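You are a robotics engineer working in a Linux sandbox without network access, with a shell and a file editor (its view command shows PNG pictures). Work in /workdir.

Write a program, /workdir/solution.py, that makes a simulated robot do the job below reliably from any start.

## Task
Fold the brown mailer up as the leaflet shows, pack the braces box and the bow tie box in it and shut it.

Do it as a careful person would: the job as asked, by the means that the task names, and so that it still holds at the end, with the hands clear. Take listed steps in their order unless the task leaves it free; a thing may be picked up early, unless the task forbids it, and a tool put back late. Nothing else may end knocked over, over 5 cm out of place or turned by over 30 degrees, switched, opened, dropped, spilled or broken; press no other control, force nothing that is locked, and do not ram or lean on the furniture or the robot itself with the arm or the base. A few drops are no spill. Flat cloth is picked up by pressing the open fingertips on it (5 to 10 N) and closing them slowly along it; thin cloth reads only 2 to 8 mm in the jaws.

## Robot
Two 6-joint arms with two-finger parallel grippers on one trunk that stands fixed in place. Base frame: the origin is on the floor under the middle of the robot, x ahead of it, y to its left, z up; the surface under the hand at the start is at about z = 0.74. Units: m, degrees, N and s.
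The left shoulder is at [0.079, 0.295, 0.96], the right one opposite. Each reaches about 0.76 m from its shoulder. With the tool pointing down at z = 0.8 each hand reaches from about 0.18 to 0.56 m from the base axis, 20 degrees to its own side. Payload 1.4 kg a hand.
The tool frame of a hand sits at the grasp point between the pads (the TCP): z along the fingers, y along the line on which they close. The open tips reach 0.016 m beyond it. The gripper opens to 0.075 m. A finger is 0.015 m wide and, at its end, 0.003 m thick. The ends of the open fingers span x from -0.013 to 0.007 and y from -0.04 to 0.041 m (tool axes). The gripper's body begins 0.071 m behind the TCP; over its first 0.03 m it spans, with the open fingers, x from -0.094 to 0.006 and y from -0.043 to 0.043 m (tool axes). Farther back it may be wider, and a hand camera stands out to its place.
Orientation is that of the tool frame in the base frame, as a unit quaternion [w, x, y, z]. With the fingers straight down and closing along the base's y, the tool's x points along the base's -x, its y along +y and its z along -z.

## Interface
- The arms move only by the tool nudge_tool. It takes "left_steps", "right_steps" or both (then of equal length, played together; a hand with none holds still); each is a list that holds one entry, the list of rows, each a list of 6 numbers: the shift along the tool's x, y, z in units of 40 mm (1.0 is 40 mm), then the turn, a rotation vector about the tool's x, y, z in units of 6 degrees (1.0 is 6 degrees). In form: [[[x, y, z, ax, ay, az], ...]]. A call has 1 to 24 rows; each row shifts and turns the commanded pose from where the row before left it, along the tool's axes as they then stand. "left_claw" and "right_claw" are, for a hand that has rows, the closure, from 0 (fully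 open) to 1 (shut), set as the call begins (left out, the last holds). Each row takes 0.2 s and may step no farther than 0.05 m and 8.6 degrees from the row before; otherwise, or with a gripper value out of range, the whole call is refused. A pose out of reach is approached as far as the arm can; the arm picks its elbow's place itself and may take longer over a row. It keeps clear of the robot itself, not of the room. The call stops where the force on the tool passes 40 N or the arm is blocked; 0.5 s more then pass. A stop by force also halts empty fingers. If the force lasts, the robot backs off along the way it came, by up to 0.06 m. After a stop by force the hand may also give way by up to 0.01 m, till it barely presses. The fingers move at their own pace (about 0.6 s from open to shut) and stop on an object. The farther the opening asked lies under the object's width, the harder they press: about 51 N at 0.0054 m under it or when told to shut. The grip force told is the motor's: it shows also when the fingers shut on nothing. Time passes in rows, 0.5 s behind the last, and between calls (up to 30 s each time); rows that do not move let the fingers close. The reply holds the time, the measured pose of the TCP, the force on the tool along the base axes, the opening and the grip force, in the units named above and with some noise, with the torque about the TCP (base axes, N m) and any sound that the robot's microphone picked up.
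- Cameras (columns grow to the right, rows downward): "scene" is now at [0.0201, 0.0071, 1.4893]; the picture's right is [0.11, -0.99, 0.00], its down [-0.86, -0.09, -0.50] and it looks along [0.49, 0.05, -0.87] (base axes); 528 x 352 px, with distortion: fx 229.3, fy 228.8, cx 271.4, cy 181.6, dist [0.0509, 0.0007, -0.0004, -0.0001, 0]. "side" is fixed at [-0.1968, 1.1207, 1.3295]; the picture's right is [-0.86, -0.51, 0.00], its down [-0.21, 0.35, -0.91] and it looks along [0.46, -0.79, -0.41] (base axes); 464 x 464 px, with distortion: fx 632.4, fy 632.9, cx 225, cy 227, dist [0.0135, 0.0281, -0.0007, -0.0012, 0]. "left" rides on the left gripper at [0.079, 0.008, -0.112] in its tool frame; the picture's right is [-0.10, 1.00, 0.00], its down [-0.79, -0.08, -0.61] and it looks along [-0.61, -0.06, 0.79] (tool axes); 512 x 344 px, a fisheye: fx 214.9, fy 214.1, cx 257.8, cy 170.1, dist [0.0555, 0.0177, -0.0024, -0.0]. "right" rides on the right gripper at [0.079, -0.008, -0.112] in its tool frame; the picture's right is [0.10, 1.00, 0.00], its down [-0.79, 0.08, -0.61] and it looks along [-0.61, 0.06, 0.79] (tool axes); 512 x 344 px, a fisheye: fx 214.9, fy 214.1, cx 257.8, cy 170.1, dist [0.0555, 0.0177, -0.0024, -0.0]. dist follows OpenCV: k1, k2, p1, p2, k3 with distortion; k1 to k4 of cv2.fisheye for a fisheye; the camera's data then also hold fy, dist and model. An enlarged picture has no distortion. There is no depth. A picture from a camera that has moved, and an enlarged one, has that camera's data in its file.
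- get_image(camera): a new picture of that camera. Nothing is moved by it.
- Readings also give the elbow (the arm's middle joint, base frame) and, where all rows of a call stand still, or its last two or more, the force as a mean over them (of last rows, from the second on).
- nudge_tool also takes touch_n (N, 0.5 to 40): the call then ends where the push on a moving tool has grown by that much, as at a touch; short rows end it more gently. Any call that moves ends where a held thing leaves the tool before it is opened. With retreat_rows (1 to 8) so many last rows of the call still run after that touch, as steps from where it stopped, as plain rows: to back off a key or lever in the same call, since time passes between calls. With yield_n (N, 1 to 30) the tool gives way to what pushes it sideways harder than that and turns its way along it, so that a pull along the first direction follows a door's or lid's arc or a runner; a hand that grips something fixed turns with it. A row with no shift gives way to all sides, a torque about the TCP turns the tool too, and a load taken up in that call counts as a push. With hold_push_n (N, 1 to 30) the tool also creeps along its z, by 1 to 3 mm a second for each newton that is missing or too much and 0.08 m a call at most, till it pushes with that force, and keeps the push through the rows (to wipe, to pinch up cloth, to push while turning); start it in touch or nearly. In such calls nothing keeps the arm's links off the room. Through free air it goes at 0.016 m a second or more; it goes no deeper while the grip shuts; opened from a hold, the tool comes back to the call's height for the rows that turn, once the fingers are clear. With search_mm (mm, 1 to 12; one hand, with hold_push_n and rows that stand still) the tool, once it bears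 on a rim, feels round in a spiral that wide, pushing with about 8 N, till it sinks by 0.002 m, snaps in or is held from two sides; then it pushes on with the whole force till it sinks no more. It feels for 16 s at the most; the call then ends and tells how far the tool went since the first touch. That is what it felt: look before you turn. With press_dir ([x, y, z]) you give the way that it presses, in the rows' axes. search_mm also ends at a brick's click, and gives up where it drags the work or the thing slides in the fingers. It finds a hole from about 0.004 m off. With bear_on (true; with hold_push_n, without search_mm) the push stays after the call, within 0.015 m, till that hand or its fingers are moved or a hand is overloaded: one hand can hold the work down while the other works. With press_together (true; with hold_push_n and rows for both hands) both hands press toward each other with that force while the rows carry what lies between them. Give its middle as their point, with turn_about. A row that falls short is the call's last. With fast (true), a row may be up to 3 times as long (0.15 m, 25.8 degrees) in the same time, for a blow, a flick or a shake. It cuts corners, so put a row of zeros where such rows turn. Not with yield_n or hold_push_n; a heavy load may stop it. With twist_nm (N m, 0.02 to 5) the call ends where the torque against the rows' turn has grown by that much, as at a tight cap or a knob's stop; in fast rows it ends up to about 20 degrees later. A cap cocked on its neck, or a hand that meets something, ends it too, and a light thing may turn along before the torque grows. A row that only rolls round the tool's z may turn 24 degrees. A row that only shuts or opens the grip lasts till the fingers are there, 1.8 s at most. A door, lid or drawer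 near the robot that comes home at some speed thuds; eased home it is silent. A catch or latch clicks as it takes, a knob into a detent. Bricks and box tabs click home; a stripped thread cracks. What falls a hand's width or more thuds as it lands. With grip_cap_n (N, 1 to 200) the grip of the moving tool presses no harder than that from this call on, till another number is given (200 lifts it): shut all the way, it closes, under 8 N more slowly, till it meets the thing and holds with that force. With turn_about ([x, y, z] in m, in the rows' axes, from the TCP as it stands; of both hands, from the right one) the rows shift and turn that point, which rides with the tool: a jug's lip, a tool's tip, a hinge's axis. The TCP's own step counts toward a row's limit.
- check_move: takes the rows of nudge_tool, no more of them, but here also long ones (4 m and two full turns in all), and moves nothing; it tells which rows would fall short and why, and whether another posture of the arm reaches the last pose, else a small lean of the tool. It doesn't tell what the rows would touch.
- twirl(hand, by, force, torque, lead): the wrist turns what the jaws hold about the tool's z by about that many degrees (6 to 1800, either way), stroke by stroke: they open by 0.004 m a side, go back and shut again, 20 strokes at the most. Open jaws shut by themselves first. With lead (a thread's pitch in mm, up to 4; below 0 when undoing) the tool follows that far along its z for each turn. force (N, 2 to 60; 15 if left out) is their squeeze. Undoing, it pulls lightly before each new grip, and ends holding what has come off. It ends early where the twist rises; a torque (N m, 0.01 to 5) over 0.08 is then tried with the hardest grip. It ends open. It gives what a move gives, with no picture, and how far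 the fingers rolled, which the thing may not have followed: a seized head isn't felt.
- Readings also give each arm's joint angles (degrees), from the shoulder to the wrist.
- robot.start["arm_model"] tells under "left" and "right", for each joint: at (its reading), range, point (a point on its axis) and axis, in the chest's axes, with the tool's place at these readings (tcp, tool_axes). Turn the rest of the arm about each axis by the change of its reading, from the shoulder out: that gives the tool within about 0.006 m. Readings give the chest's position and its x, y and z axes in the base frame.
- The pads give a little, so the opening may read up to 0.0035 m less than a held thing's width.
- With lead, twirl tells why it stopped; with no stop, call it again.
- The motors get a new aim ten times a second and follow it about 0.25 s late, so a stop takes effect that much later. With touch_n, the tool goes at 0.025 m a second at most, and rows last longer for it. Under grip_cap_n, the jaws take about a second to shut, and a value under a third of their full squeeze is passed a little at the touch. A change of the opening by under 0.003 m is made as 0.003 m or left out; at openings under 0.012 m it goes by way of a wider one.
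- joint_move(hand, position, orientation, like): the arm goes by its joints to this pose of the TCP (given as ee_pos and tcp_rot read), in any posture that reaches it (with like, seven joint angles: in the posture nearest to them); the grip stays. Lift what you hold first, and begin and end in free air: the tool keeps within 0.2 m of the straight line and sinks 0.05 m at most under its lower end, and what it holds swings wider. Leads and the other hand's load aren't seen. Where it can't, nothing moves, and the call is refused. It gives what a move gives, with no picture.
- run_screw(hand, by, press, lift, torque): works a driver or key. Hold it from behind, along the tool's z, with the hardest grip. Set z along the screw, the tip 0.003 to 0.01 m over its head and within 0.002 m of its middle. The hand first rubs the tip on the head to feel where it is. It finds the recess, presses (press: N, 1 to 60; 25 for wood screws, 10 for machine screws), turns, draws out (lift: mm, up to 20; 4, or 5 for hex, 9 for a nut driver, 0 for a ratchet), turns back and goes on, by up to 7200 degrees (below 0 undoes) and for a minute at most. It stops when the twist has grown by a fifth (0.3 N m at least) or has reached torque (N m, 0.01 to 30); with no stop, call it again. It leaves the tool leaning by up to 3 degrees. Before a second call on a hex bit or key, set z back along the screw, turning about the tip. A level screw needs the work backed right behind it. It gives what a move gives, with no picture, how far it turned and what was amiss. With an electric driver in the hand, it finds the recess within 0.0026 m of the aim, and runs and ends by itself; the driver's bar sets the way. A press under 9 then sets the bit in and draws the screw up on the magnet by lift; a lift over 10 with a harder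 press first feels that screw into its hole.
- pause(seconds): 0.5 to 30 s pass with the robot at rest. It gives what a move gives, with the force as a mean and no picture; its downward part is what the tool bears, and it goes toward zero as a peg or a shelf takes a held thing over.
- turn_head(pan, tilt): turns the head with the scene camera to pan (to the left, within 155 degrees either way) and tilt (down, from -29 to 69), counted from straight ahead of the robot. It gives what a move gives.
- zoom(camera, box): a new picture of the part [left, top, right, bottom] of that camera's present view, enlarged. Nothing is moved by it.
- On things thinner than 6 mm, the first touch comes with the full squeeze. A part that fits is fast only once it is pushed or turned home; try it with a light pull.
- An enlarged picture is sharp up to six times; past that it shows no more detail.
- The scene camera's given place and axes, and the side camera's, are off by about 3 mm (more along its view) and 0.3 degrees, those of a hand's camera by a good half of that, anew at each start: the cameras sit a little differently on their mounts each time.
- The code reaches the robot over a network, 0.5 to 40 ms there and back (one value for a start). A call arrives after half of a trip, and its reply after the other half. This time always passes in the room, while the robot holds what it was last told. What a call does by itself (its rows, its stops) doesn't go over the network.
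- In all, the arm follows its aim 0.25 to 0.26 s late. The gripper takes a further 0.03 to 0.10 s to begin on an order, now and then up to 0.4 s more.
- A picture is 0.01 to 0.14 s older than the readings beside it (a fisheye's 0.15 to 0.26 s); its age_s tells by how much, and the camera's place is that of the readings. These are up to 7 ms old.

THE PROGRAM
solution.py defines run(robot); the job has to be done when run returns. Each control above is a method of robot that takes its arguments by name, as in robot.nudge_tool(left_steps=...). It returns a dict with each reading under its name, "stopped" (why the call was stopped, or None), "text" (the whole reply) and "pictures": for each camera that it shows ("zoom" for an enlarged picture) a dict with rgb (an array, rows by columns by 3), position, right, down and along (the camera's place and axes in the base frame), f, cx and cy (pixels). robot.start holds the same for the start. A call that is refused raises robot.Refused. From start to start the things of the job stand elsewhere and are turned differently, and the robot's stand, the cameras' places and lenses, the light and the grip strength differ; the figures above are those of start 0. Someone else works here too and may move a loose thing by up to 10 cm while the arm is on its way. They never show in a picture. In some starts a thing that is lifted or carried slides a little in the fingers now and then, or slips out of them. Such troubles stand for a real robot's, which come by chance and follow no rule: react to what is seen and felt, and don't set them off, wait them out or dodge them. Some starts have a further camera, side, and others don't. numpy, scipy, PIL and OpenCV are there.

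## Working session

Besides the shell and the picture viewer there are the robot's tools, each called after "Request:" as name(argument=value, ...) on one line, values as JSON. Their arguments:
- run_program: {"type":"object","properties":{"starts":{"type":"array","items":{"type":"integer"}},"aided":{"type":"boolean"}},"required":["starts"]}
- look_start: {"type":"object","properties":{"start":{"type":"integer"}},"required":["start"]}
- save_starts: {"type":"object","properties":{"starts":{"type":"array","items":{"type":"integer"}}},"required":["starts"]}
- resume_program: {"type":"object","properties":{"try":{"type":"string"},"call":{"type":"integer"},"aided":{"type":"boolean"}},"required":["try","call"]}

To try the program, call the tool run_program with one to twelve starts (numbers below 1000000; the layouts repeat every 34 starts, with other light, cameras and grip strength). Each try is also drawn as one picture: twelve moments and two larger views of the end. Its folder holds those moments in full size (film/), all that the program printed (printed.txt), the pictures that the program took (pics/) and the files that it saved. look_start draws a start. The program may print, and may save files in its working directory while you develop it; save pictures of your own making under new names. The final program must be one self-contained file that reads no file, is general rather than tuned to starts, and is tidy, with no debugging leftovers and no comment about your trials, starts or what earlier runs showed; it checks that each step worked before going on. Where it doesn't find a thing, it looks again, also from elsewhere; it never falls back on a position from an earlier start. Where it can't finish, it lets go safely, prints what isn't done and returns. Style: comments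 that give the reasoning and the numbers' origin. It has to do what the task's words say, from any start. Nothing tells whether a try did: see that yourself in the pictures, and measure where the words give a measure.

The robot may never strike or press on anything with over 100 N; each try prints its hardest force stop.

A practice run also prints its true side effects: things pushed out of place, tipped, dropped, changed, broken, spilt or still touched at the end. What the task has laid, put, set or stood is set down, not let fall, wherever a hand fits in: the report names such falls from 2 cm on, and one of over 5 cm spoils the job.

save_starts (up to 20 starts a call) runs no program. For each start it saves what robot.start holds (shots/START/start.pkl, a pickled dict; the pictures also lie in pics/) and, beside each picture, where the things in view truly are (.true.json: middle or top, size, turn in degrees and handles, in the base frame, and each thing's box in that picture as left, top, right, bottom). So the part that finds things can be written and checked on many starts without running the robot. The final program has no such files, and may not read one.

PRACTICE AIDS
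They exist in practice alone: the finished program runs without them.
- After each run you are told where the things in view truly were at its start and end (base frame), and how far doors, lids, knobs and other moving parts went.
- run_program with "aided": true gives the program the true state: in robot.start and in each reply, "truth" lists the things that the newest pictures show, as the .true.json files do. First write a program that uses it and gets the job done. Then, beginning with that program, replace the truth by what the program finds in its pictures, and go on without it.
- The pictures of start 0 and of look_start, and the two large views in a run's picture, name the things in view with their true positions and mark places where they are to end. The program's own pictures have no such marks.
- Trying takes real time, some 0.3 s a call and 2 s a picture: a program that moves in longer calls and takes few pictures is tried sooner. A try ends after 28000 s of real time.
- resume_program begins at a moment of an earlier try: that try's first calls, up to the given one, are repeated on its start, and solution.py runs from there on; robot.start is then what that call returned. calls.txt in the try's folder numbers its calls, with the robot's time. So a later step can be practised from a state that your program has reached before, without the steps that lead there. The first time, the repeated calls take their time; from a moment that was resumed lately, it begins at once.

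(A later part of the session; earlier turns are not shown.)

Request:
run_program(starts=[83,84,85,86,87,88,89,90,91,92,93,94], aided=true)

```text
start 83: the program ran to its end; ended at 966 s after 628 calls; force stops 0; side effects: none; picture: runs/117_start83/film.png
truly, at the start (base frame, m): brown mailer middle [0.519, -0.137, 0.741], turned 28.0 degrees; braces box middle [0.564, -0.394, 0.749], turned 14.0 degrees; brown mailer inside top [0.517, -0.134, 0.743], turned 28.0 degrees; bow tie box middle [0.505, 0.376, 0.749], turned 108.0 degrees; brown mailer left front ear middle [0.458, -0.267, 0.741], turned to -0.0 degrees (shut 90.0, open 0.0); brown mailer left inner wall middle [0.35, -0.227, 0.741], turned to 0.0 degrees (shut 90.0, open 0.0); brown mailer left wall top middle [0.38, -0.211, 0.741], turned to 0.0 degrees (shut 90.0, open 0.0); brown mailer tuck flap middle [0.4, 0.087, 0.741], turned to -0.0 degrees (shut 90.0, open 0.0); brown mailer left outer wall middle [0.409, -0.195, 0.741], turned to -0.0 degrees (shut 90.0, open 0.0)
truly, at the end (base frame, m): brown mailer middle [0.376, -0.009, 0.741], turned -94.0 degrees; braces box middle [0.373, -0.006, 0.752], turned 86.0 degrees; brown mailer inside top [0.38, -0.009, 0.743], turned -94.0 degrees; bow tie box middle [0.373, -0.006, 0.77], turned -94.0 degrees; brown mailer right wall top middle [0.37, -0.099, 0.803], turned to 87.7 degrees (shut 90.0, open 0.0); brown mailer left wall top middle [0.382, 0.081, 0.803], turned to 89.3 degrees (shut 90.0, open 0.0); brown mailer right outer wall middle [0.37, -0.102, 0.772], turned to 89.5 degrees (shut 90.0, open 0.0); brown mailer right front ear middle [0.338, -0.097, 0.771], turned to 89.5 degrees (shut 90.0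, open 0.0); brown mailer left front ear middle [0.35, 0.083, 0.771], turned to 89.5 degrees (shut 90.0, open 0.0); brown mailer right inner wall middle [0.37, -0.095, 0.773], turned to 91.6 degrees (shut 90.0, open 0.0); brown mailer left outer wall middle [0.382, 0.085, 0.772], turned to 89.5 degrees (shut 90.0, open 0.0); brown mailer right lid wing middle [0.371, -0.089, 0.778], turned to 92.9 degrees (shut 90.0, open 0.0); brown mailer right back ear middle [0.401, -0.101, 0.77], turned to 89.5 degrees (shut 90.0, open 0.0); brown mailer left inner wall middle [0.382, 0.078, 0.773], turned to 90.0 degrees (shut 90.0, open 0.0); brown mailer left lid wing middle [0.382, 0.071, 0.778], turned to 94.1 degrees (shut 90.0, open 0.0); brown mailer left back ear middle [0.413, 0.079, 0.77], turned to 89.5 degrees (shut 90.0, open 0.0)
truly, parts that move: brown mailer left front ear turns from 90 (shut) to 0 (open) degrees: -0 at the start, -5.1 to 148.3 on the way, 89.5 at the end; brown mailer left inner wall turns from 90 (shut) to 0 (open) degrees: 0 at the start, 0 to 110 on the way, 90 at the end; brown mailer left wall top turns from 90 (shut) to 0 (open) degrees: 0 at the start, -0.1 to 98.4 on the way, 89.3 at the end; brown mailer tuck flap turns from 90 (shut) to 0 (open) degrees: -0 at the start, -0.4 to 141.6 on the way, 88.4 at the end; brown mailer left outer wall turns from 90 (shut) to 0 (open) degrees: -0 at the start, -0.2 to 90.4 on the way, 89.5 at the end; brown mailer left back ear turns from 90 (shut) to 0 (open) degrees: 0 at the start, -48.5 to 135.3 on the way, 89.5 at the end; brown mailer front wall turns from 90 (shut) to 0 (open) degrees: 0 at the start, 0 to 140.9 on the way, 89.2 at the end; brown mailer back wall turns from 90 (shut) to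 0 (open) degrees: -0 at the start, -0.3 to 153.9 on the way, 91.2 at the end

start 84: the program ran to its end; ended at 934 s after 601 calls; force stops 0; side effects: none; picture: runs/117_start84/film.png
truly, at the start (base frame, m): brown mailer middle [0.395, 0.028, 0.741], turned -44.0 degrees; braces box middle [0.38, -0.296, 0.749], turned 103.0 degrees; brown mailer inside top [0.397, 0.031, 0.743], turned -44.0 degrees; bow tie box middle [0.487, 0.408, 0.749], turned 73.0 degrees; brown mailer left back ear middle [0.372, 0.17, 0.741], turned to 0.0 degrees (shut 90.0, open 0.0); brown mailer front wall middle [0.334, -0.034, 0.741], turned to 0.0 degrees (shut 90.0, open 0.0); brown mailer left wall top middle [0.281, 0.138, 0.741], turned to 0.0 degrees (shut 90.0, open 0.0); brown mailer left outer wall middle [0.306, 0.115, 0.741], turned to -0.0 degrees (shut 90.0, open 0.0); brown mailer left inner wall middle [0.257, 0.161, 0.741], turned to 0.0 degrees (shut 90.0, open 0.0); brown mailer right front ear middle [0.418, -0.113, 0.741], turned to -0.0 degrees (shut 90.0, open 0.0); brown mailer left lid wing middle [0.44, 0.225, 0.741], turned to 0.0 degrees (shut 90.0, open 0.0); brown mailer back wall middle [0.455, 0.091, 0.741], turned to -0.0 degrees (shut 90.0, open 0.0); brown mailer left front ear middle [0.253, 0.047, 0.741], turned to -0.0 degrees (shut 90.0, open 0.0); brown mailer right outer wall middle [0.484, -0.058, 0.741], turned to -0.0 degrees (shut 90.0, open 0.0); brown mailer lid middle [0.515, 0.152, 0.741], turned to -0.0 degrees (shut 90.0, open 0.0); brown mailer right wall top middle [0.508, -0.081, 0.741], turned to 0.0 degrees (shut 90.0, open 0.0)
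truly, at the end (base frame, m): brown mailer middle [0.378, 0.002, 0.741], turned -90.0 degrees; braces box middle [0.378, 0.0, 0.752], turned 89.0 degrees; brown mailer inside top [0.382, 0.002, 0.743], turned -90.0 degrees; bow tie box middle [0.378, 0.002, 0.77], turned -91.0 degrees; brown mailer right wall top middle [0.378, -0.088, 0.803], turned to 89.9 degrees (shut 90.0, open 0.0); brown mailer left wall top middle [0.379, 0.092, 0.802], turned to 92.9 degrees (shut 90.0, open 0.0); brown mailer left front ear middle [0.347, 0.093, 0.771], turned to 89.5 degrees (shut 90.0, open 0.0); brown mailer right front ear middle [0.346, -0.088, 0.771], turned to 89.5 degrees (shut 90.0, open 0.0); brown mailer right outer wall middle [0.378, -0.091, 0.772], turned to 89.5 degrees (shut 90.0, open 0.0); brown mailer left outer wall middle [0.379, 0.096, 0.772], turned to 89.6 degrees (shut 90.0, open 0.0); brown mailer right inner wall middle [0.378, -0.084, 0.773], turned to 89.4 degrees (shut 90.0, open 0.0); brown mailer left inner wall middle [0.379, 0.089, 0.772], turned to 86.4 degrees (shut 90.0, open 0.0); brown mailer right lid wing middle [0.378, -0.079, 0.778], turned to 93.1 degrees (shut 90.0, open 0.0); brown mailer left lid wing middle [0.38, 0.082, 0.778], turned to 94.5 degrees (shut 90.0, open 0.0); brown mailer right back ear middle [0.409, -0.088, 0.77], turned to 89.5 degrees (shut 90.0, open 0.0); brown mailer left back ear middle [0.41, 0.092, 0.77], turned to 89.5 degrees (shut 90.0, open 0.0)
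truly, parts that move: brown mailer left back ear turns from 90 (shut) to 0 (open) degrees: 0 at the start, -48.4 to 139.3 on the way, 89.5 at the end; brown mailer front wall turns from 90 (shut) to 0 (open) degrees: 0 at the start, 0 to 142.1 on the way, 89.2 at the end; brown mailer left wall top turns from 90 (shut) to 0 (open) degrees: 0 at the start, 0 to 99.3 on the way, 92.9 at the end; brown mailer left outer wall turns from 90 (shut) to 0 (open) degrees: -0 at the start, -0 to 90.4 on the way, 89.6 at the end; brown mailer left inner wall turns from 90 (shut) to 0 (open) degrees: 0 at the start, 0 to 108.5 on the way, 86.4 at the end; brown mailer right front ear turns from 90 (shut) to 0 (open) degrees: -0 at the start, -15.6 to 148.4 on the way, 89.5 at the end; brown mailer left lid wing turns from 90 (shut) to 0 (open) degrees: 0 at the start, 0 to 159.8 on the way, 94.5 at the end; brown mailer back wall turns from 90 (shut) to 0 (open) degrees: -0 at the start, -0.2 to 153.9 on the way, 91.2 at the end

start 85: the program ran to its end; ended at 1033 s after 682 calls; force stops 1, the hardest at 40 N; side effects: none; picture: runs/117_start85/film.png
truly, at the start (base frame, m): brown mailer middle [0.453, 0.07, 0.741], turned -151.0 degrees; braces box middle [0.453, -0.288, 0.749], turned -117.0 degrees; brown mailer inside top [0.455, 0.067, 0.743], turned -151.0 degrees; bow tie box middle [0.425, 0.322, 0.749], turned 155.0 degrees; brown mailer right inner wall middle [0.286, -0.023, 0.741], turned to 0.0 degrees (shut 90.0, open 0.0); brown mailer right wall top middle [0.315, -0.006, 0.741], turned to 0.0 degrees (shut 90.0, open 0.0); brown mailer right outer wall middle [0.345, 0.01, 0.741], turned to -0.0 degrees (shut 90.0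, open 0.0); brown mailer right back ear middle [0.394, -0.061, 0.741], turned to 0.0 degrees (shut 90.0, open 0.0); brown mailer right front ear middle [0.311, 0.089, 0.741], turned to -0.0 degrees (shut 90.0, open 0.0); brown mailer right lid wing middle [0.446, -0.132, 0.741], turned to 0.0 degrees (shut 90.0, open 0.0); brown mailer back wall middle [0.496, -0.006, 0.741], turned to -0.0 degrees (shut 90.0, open 0.0); brown mailer front wall middle [0.411, 0.146, 0.741], turned to 0.0 degrees (shut 90.0, open 0.0); brown mailer lid middle [0.537, -0.081, 0.741], turned to -0.0 degrees (shut 90.0, open 0.0); brown mailer tuck flap middle [0.577, -0.152, 0.741], turned to -0.0 degrees (shut 90.0, open 0.0); brown mailer left back ear middle [0.595, 0.051, 0.741], turned to 0.0 degrees (shut 90.0, open 0.0); brown mailer left outer wall middle [0.562, 0.13, 0.741], turned to -0.0 degrees (shut 90.0, open 0.0)
truly, at the end (base frame, m): brown mailer middle [0.353, 0.068, 0.741], turned -92.0 degrees; braces box middle [0.379, 0.053, 0.752], turned -91.0 degrees; brown mailer inside top [0.357, 0.068, 0.743], turned -92.0 degrees; bow tie box middle [0.379, 0.084, 0.77], turned 89.0 degrees; brown mailer left lid wing middle [0.375, 0.149, 0.85], turned to 92.3 degrees (shut 90.0, open 0.0); brown mailer left wall top middle [0.355, 0.158, 0.802], turned to 93.6 degrees (shut 90.0, open 0.0); brown mailer left front ear middle [0.324, 0.159, 0.771], turned to 89.5 degrees (shut 90.0, open 0.0); brown mailer left outer wall middle [0.355, 0.162, 0.772], turned to 89.6 degrees (shut 90.0, open 0.0); brown mailer left inner wall middle [0.355, 0.155, 0.772], turned to 85.7 degrees (shut 90.0, open 0.0); brown mailer left back ear middle [0.387, 0.157, 0.77], turned to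 89.5 degrees (shut 90.0, open 0.0); brown mailer tuck flap middle [0.354, 0.068, 0.904], turned to 85.5 degrees (shut 90.0, open 0.0); brown mailer lid middle [0.395, 0.067, 0.856], turned to 14.5 degrees (shut 90.0, open 0.0); brown mailer front wall middle [0.296, 0.07, 0.772], turned to 89.3 degrees (shut 90.0, open 0.0)
truly, parts that move: brown mailer right inner wall turns from 90 (shut) to 0 (open) degrees: 0 at the start, -1.7 to 113.9 on the way, 91.6 at the end; brown mailer right wall top turns from 90 (shut) to 0 (open) degrees: 0 at the start, -0.1 to 98 on the way, 87.7 at the end; brown mailer right outer wall turns from 90 (shut) to 0 (open) degrees: -0 at the start, -0.2 to 90.4 on the way, 89.5 at the end; brown mailer right back ear turns from 90 (shut) to 0 (open) degrees: 0 at the start, -50 to 139.9 on the way, 89.5 at the end; brown mailer right front ear turns from 90 (shut) to 0 (open) degrees: -0 at the start, -27.6 to 146.5 on the way, 89.5 at the end; brown mailer right lid wing turns from 90 (shut) to 0 (open) degrees: 0 at the start, 0 to 157.9 on the way, 93.3 at the end; brown mailer back wall turns from 90 (shut) to 0 (open) degrees: -0 at the start, -0.2 to 153.6 on the way, 90.4 at the end; brown mailer front wall turns from 90 (shut) to 0 (open) degrees: 0 at the start, 0 to 146.4 on the way, 89.3 at the end

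start 86: the program ran to its end; ended at 973 s after 637 calls; force stops 1, the hardest at 40 N; side effects: none; picture: runs/117_start86/film.png
truly, at the start (base frame, m): brown mailer middle [0.39, -0.023, 0.741], turned -71.0 degrees; braces box middle [0.448, -0.342, 0.749], turned 10.0 degrees; brown mailer inside top [0.394, -0.022, 0.743], turned -71.0 degrees; bow tie box middle [0.579, 0.23, 0.749], turned -99.0 degrees; brown mailer front wall middle [0.308, -0.051, 0.741], turned to 0.0 degrees (shut 90.0, open 0.0); brown mailer right front ear middle [0.347, -0.16, 0.741], turned to -0.0 degrees (shut 90.0, open 0.0); brown mailer left front ear middle [0.272, 0.058, 0.741], turned to -0.0 degrees (shut 90.0, open 0.0); brown mailer right outer wall middle [0.431, -0.141, 0.741], turned to -0.0 degrees (shut 90.0, open 0.0); brown mailer right wall top middle [0.442, -0.173, 0.741], turned to 0.0 degrees (shut 90.0, open 0.0); brown mailer right inner wall middle [0.452, -0.204, 0.741], turned to 0.0 degrees (shut 90.0, open 0.0); brown mailer left outer wall middle [0.35, 0.094, 0.741], turned to -0.0 degrees (shut 90.0, open 0.0); brown mailer back wall middle [0.473, 0.005, 0.741], turned to -0.0 degrees (shut 90.0, open 0.0); brown mailer left wall top middle [0.339, 0.126, 0.741], turned to 0.0 degrees (shut 90.0, open 0.0); brown mailer right back ear middle [0.509, -0.104, 0.741], turned to 0.0 degrees (shut 90.0, open 0.0); brown mailer left inner wall middle [0.328, 0.157, 0.741], turned to 0.0 degrees (shut 90.0, open 0.0); brown mailer left back ear middle [0.434, 0.113, 0.741], turned to 0.0 degrees (shut 90.0, open 0.0)
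truly, at the end (base frame, m): brown mailer middle [0.373, -0.002, 0.741], turned -90.0 degrees; braces box middle [0.372, -0.004, 0.752], turned 90.0 degrees; brown mailer inside top [0.377, -0.002, 0.743], turned -90.0 degrees; bow tie box middle [0.374, -0.004, 0.77], turned 90.0 degrees; brown mailer right wall top middle [0.374, -0.092, 0.803], turned to 90.3 degrees (shut 90.0, open 0.0); brown mailer left wall top middle [0.373, 0.088, 0.802], turned to 93.8 degrees (shut 90.0, open 0.0); brown mailer right front ear middle [0.342, -0.092, 0.771], turned to 89.5 degrees (shut 90.0, open 0.0); brown mailer right outer wall middle [0.374, -0.095, 0.772], turned to 89.5 degrees (shut 90.0, open 0.0); brown mailer left front ear middle [0.341, 0.088, 0.771], turned to 89.5 degrees (shut 90.0, open 0.0); brown mailer left outer wall middle [0.373, 0.092, 0.772], turned to 89.6 degrees (shut 90.0, open 0.0); brown mailer right inner wall middle [0.374, -0.088, 0.772], turned to 89.0 degrees (shut 90.0, open 0.0); brown mailer right lid wing middle [0.374, -0.083, 0.778], turned to 93.2 degrees (shut 90.0, open 0.0); brown mailer left inner wall middle [0.373, 0.085, 0.772], turned to 85.5 degrees (shut 90.0, open 0.0); brown mailer left lid wing middle [0.373, 0.079, 0.778], turned to 93.8 degrees (shut 90.0, open 0.0); brown mailer right back ear middle [0.405, -0.092, 0.77], turned to 89.5 degrees (shut 90.0, open 0.0); brown mailer left back ear middle [0.404, 0.089, 0.77], turned to 89.5 degrees (shut 90.0, open 0.0)
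truly, parts that move: brown mailer front wall turns from 90 (shut) to 0 (open) degrees: 0 at the start, 0 to 146.4 on the way, 89.2 at the end; brown mailer right front ear turns from 90 (shut) to 0 (open) degrees: -0 at the start, -27.6 to 149.1 on the way, 89.5 at the end; brown mailer left front ear turns from 90 (shut) to 0 (open) degrees: -0 at the start, -19.1 to 148.7 on the way, 89.5 at the end; brown mailer right outer wall turns from 90 (shut) to 0 (open) degrees: -0 at the start, -0.2 to 90.4 on the way, 89.5 at the end; brown mailer right wall top turns from 90 (shut) to 0 (open) degrees: 0 at the start, -0.1 to 98 on the way, 90.3 at the end; brown mailer right inner wall turns from 90 (shut) to 0 (open) degrees: 0 at the start, -2 to 110.9 on the way, 89 at the end; brown mailer left outer wall turns from 90 (shut) to 0 (open) degrees: -0 at the start, -0.1 to 90.4 on the way, 89.6 at the end; brown mailer back wall turns from 90 (shut) to 0 (open) degrees: -0 at the start, -0.3 to 153.6 on the way, 91.2 at the end

start 87: the program ran to its end; ended at 1032 s after 672 calls; force stops 2, the hardest at 40 N; side effects: none; picture: runs/117_start87/film.png
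truly, at the start (base frame, m): brown mailer middle [0.353, 0.096, 0.741], turned 38.0 degrees; braces box middle [0.46, -0.17, 0.749], turned 164.0 degrees; brown mailer inside top [0.35, 0.099, 0.743], turned 38.0 degrees; bow tie box middle [0.495, 0.344, 0.749], turned 132.0 degrees; brown mailer left front ear middle [0.316, -0.043, 0.741], turned to -0.0 degrees (shut 90.0, open 0.0); brown mailer left wall top middle [0.229, -0.002, 0.741], turned to 0.0 degrees (shut 90.0, open 0.0); brown mailer left outer wall middle [0.256, 0.019, 0.741], turned to -0.0 degrees (shut 90.0, open 0.0); brown mailer left inner wall middle [0.203, -0.023, 0.741], turned to 0.0 degrees (shut 90.0, open 0.0); brown mailer left back ear middle [0.21, 0.092, 0.741], turned to 0.0 degrees (shut 90.0, open 0.0); brown mailer front wall middle [0.407, 0.028, 0.741], turned to 0.0 degrees (shut 90.0, open 0.0); brown mailer back wall middle [0.299, 0.164, 0.741], turned to -0.0 degrees (shut 90.0, open 0.0); brown mailer left lid wing middle [0.163, 0.167, 0.741], turned to 0.0 degrees (shut 90.0, open 0.0); brown mailer right front ear middle [0.496, 0.1, 0.741], turned to -0.0 degrees (shut 90.0, open 0.0); brown mailer lid middle [0.246, 0.231, 0.741], turned to -0.0 degrees (shut 90.0, open 0.0); brown mailer right outer wall middle [0.45, 0.173, 0.741], turned to -0.0 degrees (shut 90.0, open 0.0); brown mailer right lid wing middle [0.327, 0.296, 0.741], turned to 0.0 degrees (shut 90.0, open 0.0)
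truly, at the end (base frame, m): brown mailer middle [0.372, -0.001, 0.741], turned -90.0 degrees; braces box middle [0.371, -0.001, 0.752], turned -90.0 degrees; brown mailer inside top [0.376, -0.001, 0.743], turned -90.0 degrees; bow tie box middle [0.371, 0.001, 0.77], turned 90.0 degrees; brown mailer right wall top middle [0.371, -0.091, 0.803], turned to 88.4 degrees (shut 90.0, open 0.0); brown mailer left wall top middle [0.372, 0.089, 0.802], turned to 93.0 degrees (shut 90.0, open 0.0); brown mailer right front ear middle [0.339, -0.091, 0.771], turned to 89.5 degrees (shut 90.0, open 0.0); brown mailer right outer wall middle [0.371, -0.095, 0.772], turned to 89.5 degrees (shut 90.0, open 0.0); brown mailer left front ear middle [0.341, 0.089, 0.771], turned to 89.5 degrees (shut 90.0, open 0.0); brown mailer left outer wall middle [0.372, 0.093, 0.772], turned to 89.6 degrees (shut 90.0, open 0.0); brown mailer right inner wall middle [0.371, -0.087, 0.773], turned to 90.9 degrees (shut 90.0, open 0.0); brown mailer right lid wing middle [0.372, -0.082, 0.778], turned to 93.6 degrees (shut 90.0, open 0.0); brown mailer left inner wall middle [0.372, 0.085, 0.772], turned to 86.3 degrees (shut 90.0, open 0.0); brown mailer right back ear middle [0.402, -0.091, 0.77], turned to 89.5 degrees (shut 90.0, open 0.0); brown mailer left lid wing middle [0.373, 0.08, 0.778], turned to 93.1 degrees (shut 90.0, open 0.0); brown mailer left back ear middle [0.403, 0.089, 0.77], turned to 89.5 degrees (shut 90.0, open 0.0)
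truly, parts that move: brown mailer left front ear turns from 90 (shut) to 0 (open) degrees: -0 at the start, -19.5 to 146 on the way, 89.5 at the end; brown mailer left wall top turns from 90 (shut) to 0 (open) degrees: 0 at the start, 0 to 99.5 on the way, 93 at the end; brown mailer left outer wall turns from 90 (shut) to 0 (open) degrees: -0 at the start, -0 to 90.4 on the way, 89.6 at the end; brown mailer left inner wall turns from 90 (shut) to 0 (open) degrees: 0 at the start, -0.1 to 109.1 on the way, 86.3 at the end; brown mailer left back ear turns from 90 (shut) to 0 (open) degrees: 0 at the start, -48.4 to 144.3 on the way, 89.5 at the end; brown mailer front wall turns from 90 (shut) to 0 (open) degrees: 0 at the start, -0.1 to 146.4 on the way, 89.2 at the end; brown mailer back wall turns from 90 (shut) to 0 (open) degrees: -0 at the start, -0.3 to 153.9 on the way, 91.2 at the end; brown mailer left lid wing turns from 90 (shut) to 0 (open) degrees: 0 at the start, 0 to 157.7 on the way, 93.1 at the end

start 88: the program ran to its end; ended at 998 s after 669 calls; force stops 0; side effects: wj bow tie on the floor; wj braces on the floor; picture: runs/117_start88/film.png
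truly, at the start (base frame, m): brown mailer middle [0.427, 0.084, 0.741], turned -65.0 degrees; braces box middle [0.435, -0.225, 0.749], turned -173.0 degrees; brown mailer inside top [0.431, 0.086, 0.743], turned -65.0 degrees; bow tie box middle [0.479, 0.365, 0.749], turned 11.0 degrees; brown mailer right front ear middle [0.397, -0.056, 0.741], turned to -0.0 degrees (shut 90.0, open 0.0); brown mailer front wall middle [0.348, 0.047, 0.741], turned to 0.0 degrees (shut 90.0, open 0.0); brown mailer right outer wall middle [0.479, -0.029, 0.741], turned to -0.0 degrees (shut 90.0, open 0.0); brown mailer left front ear middle [0.301, 0.152, 0.741], turned to -0.0 degrees (shut 90.0, open 0.0); brown mailer right wall top middle [0.493, -0.059, 0.741], turned to 0.0 degrees (shut 90.0, open 0.0); brown mailer right inner wall middle [0.507, -0.09, 0.741], turned to 0.0 degrees (shut 90.0, open 0.0); brown mailer left outer wall middle [0.375, 0.196, 0.741], turned to -0.0 degrees (shut 90.0, open 0.0); brown mailer left inner wall middle [0.347, 0.257, 0.741], turned to 0.0 degrees (shut 90.0, open 0.0); brown mailer right back ear middle [0.553, 0.016, 0.741], turned to 0.0 degrees (shut 90.0, open 0.0); brown mailer back wall middle [0.506, 0.121, 0.741], turned to -0.0 degrees (shut 90.0, open 0.0); brown mailer left wall top middle [0.361, 0.227, 0.741], turned to 0.0 degrees (shut 90.0, open 0.0); brown mailer left back ear middle [0.456, 0.224, 0.741], turned to 0.0 degrees (shut 90.0, open 0.0)
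truly, at the end (base frame, m): brown mailer middle [0.0, 0.368, 0.103], turned 30.0 degrees; braces box middle [0.049, 0.408, 0.019], turned 58.0 degrees; bow tie box middle [0.006, 0.496, 0.027], turned 150.0 degrees
truly, parts that move: brown mailer right front ear turns from 90 (shut) to 0 (open) degrees: -0 at the start, -27.6 to 150.2 on the way, 89.5 at the end; brown mailer front wall turns from 90 (shut) to 0 (open) degrees: 0 at the start, 0 to 146.3 on the way, 89.3 at the end; brown mailer right outer wall turns from 90 (shut) to 0 (open) degrees: -0 at the start, -0.2 to 90.4 on the way, 89.6 at the end; brown mailer left front ear turns from 90 (shut) to 0 (open) degrees: -0 at the start, -19.6 to 145.2 on the way, 89.5 at the end; brown mailer right wall top turns from 90 (shut) to 0 (open) degrees: 0 at the start, -0.1 to 98 on the way, 83 at the end; brown mailer right inner wall turns from 90 (shut) to 0 (open) degrees: 0 at the start, -2 to 109.7 on the way, 96.3 at the end; brown mailer left outer wall turns from 90 (shut) to 0 (open) degrees: -0 at the start, -0 to 90.4 on the way, 89.6 at the end; brown mailer left inner wall turns from 90 (shut) to 0 (open) degrees: 0 at the start, 0 to 107 on the way, 96.7 at the end

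start 89: the program ran to its end; ended at 971 s after 631 calls; force stops 1, the hardest at 40 N; side effects: none; picture: runs/117_start89/film.png
truly, at the start (base frame, m): brown mailer middle [0.439, -0.086, 0.741], turned -85.0 degrees; braces box middle [0.559, -0.339, 0.749], turned -162.0 degrees; brown mailer inside top [0.443, -0.085, 0.743], turned -85.0 degrees; bow tie box middle [0.437, 0.261, 0.749], turned 67.0 degrees; brown mailer left front ear middle [0.344, 0.022, 0.741], turned to -0.0 degrees (shut 90.0, open 0.0); brown mailer left inner wall middle [0.423, 0.105, 0.741], turned to 0.0 degrees (shut 90.0, open 0.0); brown mailer left wall top middle [0.426, 0.072, 0.741], turned to 0.0 degrees (shut 90.0, open 0.0); brown mailer left outer wall middle [0.428, 0.038, 0.741], turned to -0.0 degrees (shut 90.0, open 0.0); brown mailer front wall middle [0.353, -0.093, 0.741], turned to 0.0 degrees (shut 90.0, open 0.0); brown mailer left back ear middle [0.515, 0.036, 0.741], turned to 0.0 degrees (shut 90.0, open 0.0); brown mailer right inner wall middle [0.455, -0.276, 0.741], turned to 0.0 degrees (shut 90.0, open 0.0); brown mailer right front ear middle [0.363, -0.207, 0.741], turned to -0.0 degrees (shut 90.0, open 0.0); brown mailer right wall top middle [0.452, -0.243, 0.741], turned to 0.0 degrees (shut 90.0, open 0.0); brown mailer back wall middle [0.526, -0.078, 0.741], turned to -0.0 degrees (shut 90.0, open 0.0); brown mailer right outer wall middle [0.45, -0.209, 0.741], turned to -0.0 degrees (shut 90.0, open 0.0); brown mailer left lid wing middle [0.603, 0.033, 0.741], turned to 0.0 degrees (shut 90.0, open 0.0)
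truly, at the end (base frame, m): brown mailer middle [0.381, -0.004, 0.741], turned -92.0 degrees; braces box middle [0.381, -0.004, 0.752], turned -91.0 degrees; brown mailer inside top [0.385, -0.005, 0.743], turned -92.0 degrees; bow tie box middle [0.379, -0.001, 0.77], turned -92.0 degrees; brown mailer right wall top middle [0.379, -0.095, 0.803], turned to 86.7 degrees (shut 90.0, open 0.0); brown mailer left wall top middle [0.384, 0.086, 0.802], turned to 90.9 degrees (shut 90.0, open 0.0); brown mailer right front ear middle [0.347, -0.094, 0.771], turned to 89.5 degrees (shut 90.0, open 0.0); brown mailer left front ear middle [0.352, 0.086, 0.771], turned to 89.5 degrees (shut 90.0, open 0.0); brown mailer right outer wall middle [0.379, -0.098, 0.772], turned to 89.6 degrees (shut 90.0, open 0.0); brown mailer left outer wall middle [0.384, 0.089, 0.772], turned to 89.5 degrees (shut 90.0, open 0.0); brown mailer right inner wall middle [0.379, -0.091, 0.773], turned to 92.6 degrees (shut 90.0, open 0.0); brown mailer left inner wall middle [0.384, 0.082, 0.772], turned to 88.5 degrees (shut 90.0, open 0.0); brown mailer right lid wing middle [0.38, -0.085, 0.778], turned to 94.1 degrees (shut 90.0, open 0.0); brown mailer left lid wing middle [0.384, 0.076, 0.778], turned to 92.8 degrees (shut 90.0, open 0.0); brown mailer right back ear middle [0.41, -0.095, 0.77], turned to 89.5 degrees (shut 90.0, open 0.0); brown mailer left back ear middle [0.415, 0.085, 0.77], turned to 89.5 degrees (shut 90.0, open 0.0)
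truly, parts that move: brown mailer left front ear turns from 90 (shut) to 0 (open) degrees: -0 at the start, -6.5 to 148.4 on the way, 89.5 at the end; brown mailer left inner wall turns from 90 (shut) to 0 (open) degrees: 0 at the start, 0 to 107.5 on the way, 88.5 at the end; brown mailer left wall top turns from 90 (shut) to 0 (open) degrees: 0 at the start, 0 to 98.7 on the way, 90.9 at the end; brown mailer left outer wall turns from 90 (shut) to 0 (open) degrees: -0 at the start, -0.2 to 90.4 on the way, 89.5 at the end; brown mailer front wall turns from 90 (shut) to 0 (open) degrees: 0 at the start, 0 to 141.5 on the way, 89.2 at the end; brown mailer left back ear turns from 90 (shut) to 0 (open) degrees: 0 at the start, -46.9 to 138.2 on the way, 89.5 at the end; brown mailer right inner wall turns from 90 (shut) to 0 (open) degrees: 0 at the start, -2.4 to 109.6 on the way, 92.6 at the end; brown mailer right front ear turns from 90 (shut) to 0 (open) degrees: -0 at the start, -14.1 to 149.4 on the way, 89.5 at the end

start 90: the program ran to its end; ended at 957 s after 609 calls; force stops 0; side effects: none; picture: runs/117_start90/film.png
truly, at the start (base frame, m): brown mailer middle [0.406, -0.064, 0.741], turned 33.0 degrees; braces box middle [0.365, -0.403, 0.749], turned -88.0 degrees; brown mailer inside top [0.404, -0.061, 0.743], turned 33.0 degrees; bow tie box middle [0.398, 0.392, 0.749], turned 108.0 degrees; brown mailer left outer wall middle [0.302, -0.131, 0.741], turned to -0.0 degrees (shut 90.0, open 0.0); brown mailer left wall top middle [0.273, -0.149, 0.741], turned to 0.0 degrees (shut 90.0, open 0.0); brown mailer left inner wall middle [0.245, -0.167, 0.741], turned to 0.0 degrees (shut 90.0, open 0.0);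 brown mailer left front ear middle [0.356, -0.198, 0.741], turned to -0.0 degrees (shut 90.0, open 0.0); brown mailer left back ear middle [0.263, -0.054, 0.741], turned to 0.0 degrees (shut 90.0, open 0.0); brown mailer front wall middle [0.453, -0.137, 0.741], turned to 0.0 degrees (shut 90.0, open 0.0); brown mailer back wall middle [0.359, 0.009, 0.741], turned to -0.0 degrees (shut 90.0, open 0.0); brown mailer left lid wing middle [0.224, 0.025, 0.741], turned to 0.0 degrees (shut 90.0, open 0.0); brown mailer tuck flap middle [0.268, 0.15, 0.741], turned to -0.0 degrees (shut 90.0, open 0.0); brown mailer lid middle [0.313, 0.081, 0.741], turned to -0.0 degrees (shut 90.0, open 0.0); brown mailer right outer wall middle [0.51, 0.003, 0.741], turned to -0.0 degrees (shut 90.0, open 0.0); brown mailer right front ear middle [0.549, -0.074, 0.741], turned to -0.0 degrees (shut 90.0, open 0.0)
truly, at the end (base frame, m): brown mailer middle [0.384, -0.007, 0.741], turned -91.0 degrees; braces box middle [0.382, -0.009, 0.752], turned 88.0 degrees; brown mailer inside top [0.388, -0.007, 0.743], turned -91.0 degrees; bow tie box middle [0.384, -0.006, 0.77], turned 88.0 degrees; brown mailer right wall top middle [0.382, -0.097, 0.803], turned to 88.9 degrees (shut 90.0, open 0.0); brown mailer left wall top middle [0.386, 0.083, 0.803], turned to 88.8 degrees (shut 90.0, open 0.0); brown mailer right front ear middle [0.35, -0.096, 0.771], turned to 89.5 degrees (shut 90.0, open 0.0); brown mailer left front ear middle [0.354, 0.084, 0.771], turned to 89.5 degrees (shut 90.0, open 0.0); brown mailer right outer wall middle [0.381, -0.1, 0.772], turned to 89.5 degrees (shut 90.0, open 0.0); brown mailer left outer wall middle [0.386, 0.087, 0.772], turned to 89.5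 degrees (shut 90.0, open 0.0); brown mailer right inner wall middle [0.382, -0.093, 0.773], turned to 90.4 degrees (shut 90.0, open 0.0); brown mailer left inner wall middle [0.386, 0.079, 0.773], turned to 90.6 degrees (shut 90.0, open 0.0); brown mailer right lid wing middle [0.382, -0.088, 0.778], turned to 92.6 degrees (shut 90.0, open 0.0); brown mailer left lid wing middle [0.387, 0.074, 0.778], turned to 93.3 degrees (shut 90.0, open 0.0); brown mailer right back ear middle [0.412, -0.098, 0.77], turned to 89.5 degrees (shut 90.0, open 0.0); brown mailer left back ear middle [0.417, 0.082, 0.77], turned to 89.5 degrees (shut 90.0, open 0.0)
truly, parts that move: brown mailer left outer wall turns from 90 (shut) to 0 (open) degrees: -0 at the start, -0.1 to 90.4 on the way, 89.5 at the end; brown mailer left wall top turns from 90 (shut) to 0 (open) degrees: 0 at the start, -0.1 to 98.5 on the way, 88.8 at the end; brown mailer left inner wall turns from 90 (shut) to 0 (open) degrees: 0 at the start, 0 to 109.6 on the way, 90.6 at the end; brown mailer left front ear turns from 90 (shut) to 0 (open) degrees: -0 at the start, -8.1 to 147.2 on the way, 89.5 at the end; brown mailer left back ear turns from 90 (shut) to 0 (open) degrees: 0 at the start, -48.5 to 141.8 on the way, 89.5 at the end; brown mailer front wall turns from 90 (shut) to 0 (open) degrees: 0 at the start, 0 to 142.4 on the way, 89.2 at the end; brown mailer back wall turns from 90 (shut) to 0 (open) degrees: -0 at the start, -0.3 to 153.8 on the way, 91.2 at the end; brown mailer left lid wing turns from 90 (shut) to 0 (open) degrees: 0 at the start, 0 to 158.5 on the way, 93.3 at the end

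start 91: the program ran to its end; ended at 947 s after 614 calls; force stops 0; side effects: none; picture: runs/117_start91/film.png
truly, at the start (base frame, m): brown mailer middle [0.317, 0.029, 0.741], turned -60.0 degrees; braces box middle [0.439, -0.297, 0.749], turned 148.0 degrees; brown mailer inside top [0.32, 0.031, 0.743], turned -60.0 degrees; bow tie box middle [0.42, 0.385, 0.749], turned 136.0 degrees; brown mailer right front ear middle [0.301, -0.113, 0.741], turned to -0.0 degrees (shut 90.0, open 0.0); brown mailer right outer wall middle [0.379, -0.078, 0.741], turned to -0.0 degrees (shut 90.0, open 0.0); brown mailer left outer wall middle [0.254, 0.136, 0.741], turned to -0.0 degrees (shut 90.0, open 0.0); brown mailer left back ear middle [0.333, 0.172, 0.741], turned to 0.0 degrees (shut 90.0, open 0.0); brown mailer right wall top middle [0.397, -0.107, 0.741], turned to 0.0 degrees (shut 90.0, open 0.0); brown mailer left wall top middle [0.237, 0.165, 0.741], turned to 0.0 degrees (shut 90.0, open 0.0); brown mailer right inner wall middle [0.413, -0.136, 0.741], turned to 0.0 degrees (shut 90.0, open 0.0); brown mailer back wall middle [0.392, 0.073, 0.741], turned to -0.0 degrees (shut 90.0, open 0.0); brown mailer left inner wall middle [0.22, 0.194, 0.741], turned to 0.0 degrees (shut 90.0, open 0.0); brown mailer front wall middle [0.242, -0.015, 0.741], turned to 0.0 degrees (shut 90.0, open 0.0); brown mailer left front ear middle [0.185, 0.085, 0.741], turned to -0.0 degrees (shut 90.0, open 0.0); brown mailer right back ear middle [0.449, -0.027, 0.741], turned to 0.0 degrees (shut 90.0, open 0.0)
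truly, at the end (base frame, m): brown mailer middle [0.378, 0.003, 0.741], turned -92.0 degrees; braces box middle [0.376, 0.003, 0.752], turned -92.0 degrees; brown mailer inside top [0.382, 0.003, 0.743], turned -92.0 degrees; bow tie box middle [0.378, 0.005, 0.77], turned 88.0 degrees; brown mailer right wall top middle [0.374, -0.087, 0.803], turned to 81.3 degrees (shut 90.0, open 0.0); brown mailer left wall top middle [0.381, 0.093, 0.802], turned to 91.4 degrees (shut 90.0, open 0.0); brown mailer right outer wall middle [0.374, -0.09, 0.772], turned to 89.6 degrees (shut 90.0, open 0.0); brown mailer right front ear middle [0.342, -0.086, 0.771], turned to 89.5 degrees (shut 90.0, open 0.0); brown mailer left front ear middle [0.349, 0.095, 0.771], turned to 89.5 degrees (shut 90.0, open 0.0); brown mailer right inner wall middle [0.374, -0.083, 0.774], turned to 98.0 degrees (shut 90.0, open 0.0); brown mailer left outer wall middle [0.382, 0.097, 0.772], turned to 89.6 degrees (shut 90.0, open 0.0); brown mailer right lid wing middle [0.375, -0.077, 0.778], turned to 93.5 degrees (shut 90.0, open 0.0); brown mailer right back ear middle [0.405, -0.088, 0.77], turned to 89.5 degrees (shut 90.0, open 0.0); brown mailer left inner wall middle [0.381, 0.09, 0.772], turned to 88.0 degrees (shut 90.0, open 0.0); brown mailer left lid wing middle [0.382, 0.084, 0.778], turned to 93.0 degrees (shut 90.0, open 0.0); brown mailer left back ear middle [0.412, 0.092, 0.77], turned to 89.5 degrees (shut 90.0, open 0.0)
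truly, parts that move: brown mailer right front ear turns from 90 (shut) to 0 (open) degrees: -0 at the start, -22.6 to 147 on the way, 89.5 at the end; brown mailer right outer wall turns from 90 (shut) to 0 (open) degrees: -0 at the start, -0.2 to 90.4 on the way, 89.6 at the end; brown mailer left outer wall turns from 90 (shut) to 0 (open) degrees: -0 at the start, -0 to 90.4 on the way, 89.6 at the end; brown mailer left back ear turns from 90 (shut) to 0 (open) degrees: 0 at the start, -46 to 141.1 on the way, 89.5 at the end; brown mailer right wall top turns from 90 (shut) to 0 (open) degrees: 0 at the start, -0.2 to 98.2 on the way, 81.3 at the end; brown mailer left wall top turns from 90 (shut) to 0 (open) degrees: 0 at the start, -0.2 to 99.2 on the way, 91.4 at the end; brown mailer right inner wall turns from 90 (shut) to 0 (open) degrees: 0 at the start, -1.8 to 109.5 on the way, 98 at the end; brown mailer back wall turns from 90 (shut) to 0 (open) degrees: -0 at the start, -0.2 to 153.2 on the way, 91.2 at the end

start 92: the program ran to its end; ended at 983 s after 638 calls; force stops 0; side effects: none; picture: runs/117_start92/film.png
truly, at the start (base frame, m): brown mailer middle [0.359, 0.016, 0.741], turned -64.0 degrees; braces box middle [0.31, -0.264, 0.749], turned 125.0 degrees; brown mailer inside top [0.363, 0.017, 0.743], turned -64.0 degrees; bow tie box middle [0.415, 0.281, 0.749], turned 70.0 degrees; brown mailer left outer wall middle [0.305, 0.127, 0.741], turned to -0.0 degrees (shut 90.0, open 0.0); brown mailer right front ear middle [0.333, -0.125, 0.741], turned to -0.0 degrees (shut 90.0, open 0.0); brown mailer left wall top middle [0.29, 0.157, 0.741], turned to 0.0 degrees (shut 90.0, open 0.0); brown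 mailer left inner wall middle [0.275, 0.187, 0.741], turned to 0.0 degrees (shut 90.0, open 0.0); brown mailer left back ear middle [0.386, 0.156, 0.741], turned to 0.0 degrees (shut 90.0, open 0.0); brown mailer left front ear middle [0.232, 0.081, 0.741], turned to -0.0 degrees (shut 90.0, open 0.0); brown mailer front wall middle [0.282, -0.023, 0.741], turned to 0.0 degrees (shut 90.0, open 0.0); brown mailer right outer wall middle [0.414, -0.096, 0.741], turned to -0.0 degrees (shut 90.0, open 0.0); brown mailer right wall top middle [0.429, -0.126, 0.741], turned to 0.0 degrees (shut 90.0, open 0.0); brown mailer right inner wall middle [0.444, -0.156, 0.741], turned to 0.0 degrees (shut 90.0, open 0.0); brown mailer back wall middle [0.438, 0.054, 0.741], turned to -0.0 degrees (shut 90.0, open 0.0); brown mailer left lid wing middle [0.469, 0.186, 0.741], turned to 0.0 degrees (shut 90.0, open 0.0)
truly, at the end (base frame, m): brown mailer middle [0.385, -0.006, 0.741], turned -91.0 degrees; braces box middle [0.384, -0.005, 0.752], turned -91.0 degrees; brown mailer inside top [0.389, -0.006, 0.743], turned -91.0 degrees; bow tie box middle [0.383, -0.003, 0.77], turned -92.0 degrees; brown mailer left wall top middle [0.387, 0.085, 0.803], turned to 83.1 degrees (shut 90.0, open 0.0); brown mailer right wall top middle [0.383, -0.096, 0.803], turned to 88.6 degrees (shut 90.0, open 0.0); brown mailer left front ear middle [0.356, 0.085, 0.771], turned to 89.5 degrees (shut 90.0, open 0.0); brown mailer right front ear middle [0.351, -0.095, 0.771], turned to 89.5 degrees (shut 90.0, open 0.0); brown mailer left outer wall middle [0.387, 0.088, 0.772], turned to 89.6 degrees (shut 90.0, open 0.0); brown mailer right outer wall middle [0.383, -0.099, 0.772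], turned to 89.5 degrees (shut 90.0, open 0.0); brown mailer left inner wall middle [0.387, 0.081, 0.773], turned to 96.2 degrees (shut 90.0, open 0.0); brown mailer right inner wall middle [0.383, -0.092, 0.773], turned to 90.8 degrees (shut 90.0, open 0.0); brown mailer left lid wing middle [0.388, 0.075, 0.778], turned to 93.9 degrees (shut 90.0, open 0.0); brown mailer right lid wing middle [0.384, -0.087, 0.778], turned to 92.6 degrees (shut 90.0, open 0.0); brown mailer right back ear middle [0.414, -0.096, 0.77], turned to 89.5 degrees (shut 90.0, open 0.0); brown mailer left back ear middle [0.418, 0.084, 0.77], turned to 89.5 degrees (shut 90.0, open 0.0)
truly, parts that move: brown mailer left outer wall turns from 90 (shut) to 0 (open) degrees: -0 at the start, -0 to 90.4 on the way, 89.6 at the end; brown mailer right front ear turns from 90 (shut) to 0 (open) degrees: -0 at the start, -12.3 to 148.8 on the way, 89.5 at the end; brown mailer left wall top turns from 90 (shut) to 0 (open) degrees: 0 at the start, 0 to 98.3 on the way, 83.1 at the end; brown mailer left inner wall turns from 90 (shut) to 0 (open) degrees: 0 at the start, 0 to 109.6 on the way, 96.2 at the end; brown mailer left back ear turns from 90 (shut) to 0 (open) degrees: 0 at the start, -46.4 to 138.6 on the way, 89.5 at the end; brown mailer left front ear turns from 90 (shut) to 0 (open) degrees: -0 at the start, -4.9 to 145.4 on the way, 89.5 at the end; brown mailer front wall turns from 90 (shut) to 0 (open) degrees: 0 at the start, 0 to 140.8 on the way, 89.2 at the end; brown mailer right outer wall turns from 90 (shut) to 0 (open) degrees: -0 at the start, -0.2 to 90.4 on the way, 89.5 at the end

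start 93: the program ran to its end; ended at 1000 s after 653 calls; force stops 0; side effects: none; picture: runs/117_start93/film.png
truly, at the start (base frame, m): brown mailer middle [0.412, -0.033, 0.741], turned -60.0 degrees; braces box middle [0.482, -0.405, 0.749], turned 30.0 degrees; brown mailer inside top [0.416, -0.031, 0.743], turned -60.0 degrees; bow tie box middle [0.352, 0.284, 0.749], turned -55.0 degrees; brown mailer left outer wall middle [0.351, 0.075, 0.741], turned to -0.0 degrees (shut 90.0, open 0.0); brown mailer left wall top middle [0.334, 0.104, 0.741], turned to 0.0 degrees (shut 90.0, open 0.0); brown mailer right front ear middle [0.395, -0.175, 0.741], turned to -0.0 degrees (shut 90.0, open 0.0); brown mailer left front ear middle [0.281, 0.024, 0.741], turned to -0.0 degrees (shut 90.0, open 0.0); brown mailer left inner wall middle [0.318, 0.133, 0.741], turned to 0.0 degrees (shut 90.0, open 0.0); brown mailer front wall middle [0.337, -0.076, 0.741], turned to 0.0 degrees (shut 90.0, open 0.0); brown mailer left back ear middle [0.43, 0.109, 0.741], turned to 0.0 degrees (shut 90.0, open 0.0); brown mailer right outer wall middle [0.474, -0.141, 0.741], turned to -0.0 degrees (shut 90.0, open 0.0); brown mailer right wall top middle [0.491, -0.17, 0.741], turned to 0.0 degrees (shut 90.0, open 0.0); brown mailer right inner wall middle [0.507, -0.199, 0.741], turned to 0.0 degrees (shut 90.0, open 0.0); brown mailer back wall middle [0.488, 0.01, 0.741], turned to -0.0 degrees (shut 90.0, open 0.0); brown mailer left lid wing middle [0.511, 0.144, 0.741], turned to 0.0 degrees (shut 90.0, open 0.0)
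truly, at the end (base frame, m): brown mailer middle [0.367, 0.001, 0.741], turned -90.0 degrees; braces box middle [0.366, -0.001, 0.752], turned 90.0 degrees; brown mailer inside top [0.371, 0.001, 0.743], turned -90.0 degrees; bow tie box middle [0.367, 0.002, 0.77], turned -91.0 degrees; brown mailer right wall top middle [0.367, -0.089, 0.803], turned to 87.9 degrees (shut 90.0, open 0.0); brown mailer left wall top middle [0.367, 0.091, 0.802], turned to 92.8 degrees (shut 90.0, open 0.0); brown mailer right front ear middle [0.335, -0.089, 0.771], turned to 89.5 degrees (shut 90.0, open 0.0); brown mailer right outer wall middle [0.367, -0.093, 0.772], turned to 89.5 degrees (shut 90.0, open 0.0); brown mailer left front ear middle [0.335, 0.091, 0.771], turned to 89.5 degrees (shut 90.0, open 0.0); brown mailer left outer wall middle [0.367, 0.094, 0.772], turned to 89.6 degrees (shut 90.0, open 0.0); brown mailer right inner wall middle [0.367, -0.085, 0.773], turned to 91.4 degrees (shut 90.0, open 0.0); brown mailer right lid wing middle [0.368, -0.08, 0.778], turned to 92.8 degrees (shut 90.0, open 0.0); brown mailer left inner wall middle [0.367, 0.087, 0.772], turned to 86.5 degrees (shut 90.0, open 0.0); brown mailer right back ear middle [0.398, -0.089, 0.77], turned to 89.5 degrees (shut 90.0, open 0.0); brown mailer left lid wing middle [0.368, 0.081, 0.778], turned to 93.8 degrees (shut 90.0, open 0.0); brown mailer left back ear middle [0.398, 0.091, 0.77], turned to 89.5 degrees (shut 90.0, open 0.0)
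truly, parts that move: brown mailer left outer wall turns from 90 (shut) to 0 (open) degrees: -0 at the start, -3.9 to 90.4 on the way, 89.6 at the end; brown mailer left wall top turns from 90 (shut) to 0 (open) degrees: 0 at the start, 0 to 98.5 on the way, 92.8 at the end; brown mailer right front ear turns from 90 (shut) to 0 (open) degrees: -0 at the start, -27.4 to 149.2 on the way, 89.5 at the end; brown mailer left front ear turns from 90 (shut) to 0 (open) degrees: -0 at the start, -19.4 to 150.3 on the way, 89.5 at the end; brown mailer left inner wall turns from 90 (shut) to 0 (open) degrees: 0 at the start, -0.1 to 108.3 on the way, 86.5 at the end; brown mailer front wall turns from 90 (shut) to 0 (open) degrees: 0 at the start, 0 to 146.4 on the way, 89.2 at the end; brown mailer left back ear turns from 90 (shut) to 0 (open) degrees: 0 at the start, -48.5 to 137.8 on the way, 89.5 at the end; brown mailer right outer wall turns from 90 (shut) to 0 (open) degrees: -0 at the start, -0.2 to 90.4 on the way, 89.5 at the end

start 94: the program ran to its end; ended at 973 s after 631 calls; force stops 0; side effects: none; picture: runs/117_start94/film.png
truly, at the start (base frame, m): brown mailer middle [0.415, 0.09, 0.741], turned -143.0 degrees; braces box middle [0.403, -0.347, 0.749], turned -105.0 degrees; brown mailer inside top [0.417, 0.087, 0.743], turned -143.0 degrees; bow tie box middle [0.384, 0.373, 0.749], turned 151.0 degrees; brown mailer left front ear middle [0.456, 0.228, 0.741], turned to -0.0 degrees (shut 90.0, open 0.0); brown mailer front wall middle [0.363, 0.159, 0.741], turned to 0.0 degrees (shut 90.0, open 0.0); brown mailer left outer wall middle [0.514, 0.164, 0.741], turned to -0.0 degrees (shut 90.0, open 0.0);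 brown mailer left wall top middle [0.541, 0.185, 0.741], turned to 0.0 degrees (shut 90.0, open 0.0); brown mailer right front ear middle [0.272, 0.09, 0.741], turned to -0.0 degrees (shut 90.0, open 0.0); brown mailer left inner wall middle [0.568, 0.205, 0.741], turned to 0.0 degrees (shut 90.0, open 0.0); brown mailer right outer wall middle [0.316, 0.016, 0.741], turned to -0.0 degrees (shut 90.0, open 0.0); brown mailer left back ear middle [0.558, 0.09, 0.741], turned to 0.0 degrees (shut 90.0, open 0.0); brown mailer back wall middle [0.467, 0.02, 0.741], turned to -0.0 degrees (shut 90.0, open 0.0); brown mailer right wall top middle [0.289, -0.005, 0.741], turned to 0.0 degrees (shut 90.0, open 0.0); brown mailer right inner wall middle [0.262, -0.025, 0.741], turned to 0.0 degrees (shut 90.0, open 0.0); brown mailer right back ear middle [0.374, -0.047, 0.741], turned to 0.0 degrees (shut 90.0, open 0.0)
truly, at the end (base frame, m): brown mailer middle [0.386, 0.009, 0.741], turned -92.0 degrees; braces box middle [0.384, 0.008, 0.752], turned -92.0 degrees; brown mailer inside top [0.39, 0.009, 0.743], turned -92.0 degrees; bow tie box middle [0.385, 0.015, 0.77], turned 88.0 degrees; brown mailer left wall top middle [0.389, 0.1, 0.803], turned to 88.8 degrees (shut 90.0, open 0.0); brown mailer right wall top middle [0.382, -0.081, 0.803], turned to 89.4 degrees (shut 90.0, open 0.0); brown mailer left front ear middle [0.357, 0.101, 0.771], turned to 89.5 degrees (shut 90.0, open 0.0); brown mailer left outer wall middle [0.389, 0.103, 0.772], turned to 89.5 degrees (shut 90.0, open 0.0); brown mailer left inner wall middle [0.389, 0.096, 0.773], turned to 90.5 degrees (shut 90.0, open 0.0); brown mailer left lid wing middle [0.39, 0.09, 0.778], turned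 to 92.5 degrees (shut 90.0, open 0.0); brown mailer right outer wall middle [0.382, -0.084, 0.772], turned to 89.5 degrees (shut 90.0, open 0.0); brown mailer right front ear middle [0.35, -0.079, 0.771], turned to 89.5 degrees (shut 90.0, open 0.0); brown mailer left back ear middle [0.42, 0.098, 0.77], turned to 89.5 degrees (shut 90.0, open 0.0); brown mailer right inner wall middle [0.382, -0.077, 0.773], turned to 89.9 degrees (shut 90.0, open 0.0); brown mailer right lid wing middle [0.383, -0.071, 0.778], turned to 93.7 degrees (shut 90.0, open 0.0); brown mailer right back ear middle [0.413, -0.082, 0.77], turned to 89.5 degrees (shut 90.0, open 0.0)
truly, parts that move: brown mailer left front ear turns from 90 (shut) to 0 (open) degrees: -0 at the start, -13.8 to 145.2 on the way, 89.5 at the end; brown mailer front wall turns from 90 (shut) to 0 (open) degrees: 0 at the start, 0 to 144.6 on the way, 89.2 at the end; brown mailer left outer wall turns from 90 (shut) to 0 (open) degrees: -0 at the start, -0 to 90.4 on the way, 89.5 at the end; brown mailer left wall top turns from 90 (shut) to 0 (open) degrees: 0 at the start, 0 to 98.6 on the way, 88.8 at the end; brown mailer right front ear turns from 90 (shut) to 0 (open) degrees: -0 at the start, -22.4 to 151.5 on the way, 89.5 at the end; brown mailer left inner wall turns from 90 (shut) to 0 (open) degrees: 0 at the start, -0.1 to 107 on the way, 90.5 at the end; brown mailer right outer wall turns from 90 (shut) to 0 (open) degrees: -0 at the start, -0.2 to 90.4 on the way, 89.5 at the end; brown mailer left back ear turns from 90 (shut) to 0 (open) degrees: 0 at the start, -47.4 to 138.5 on the way, 89.5 at the end
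```

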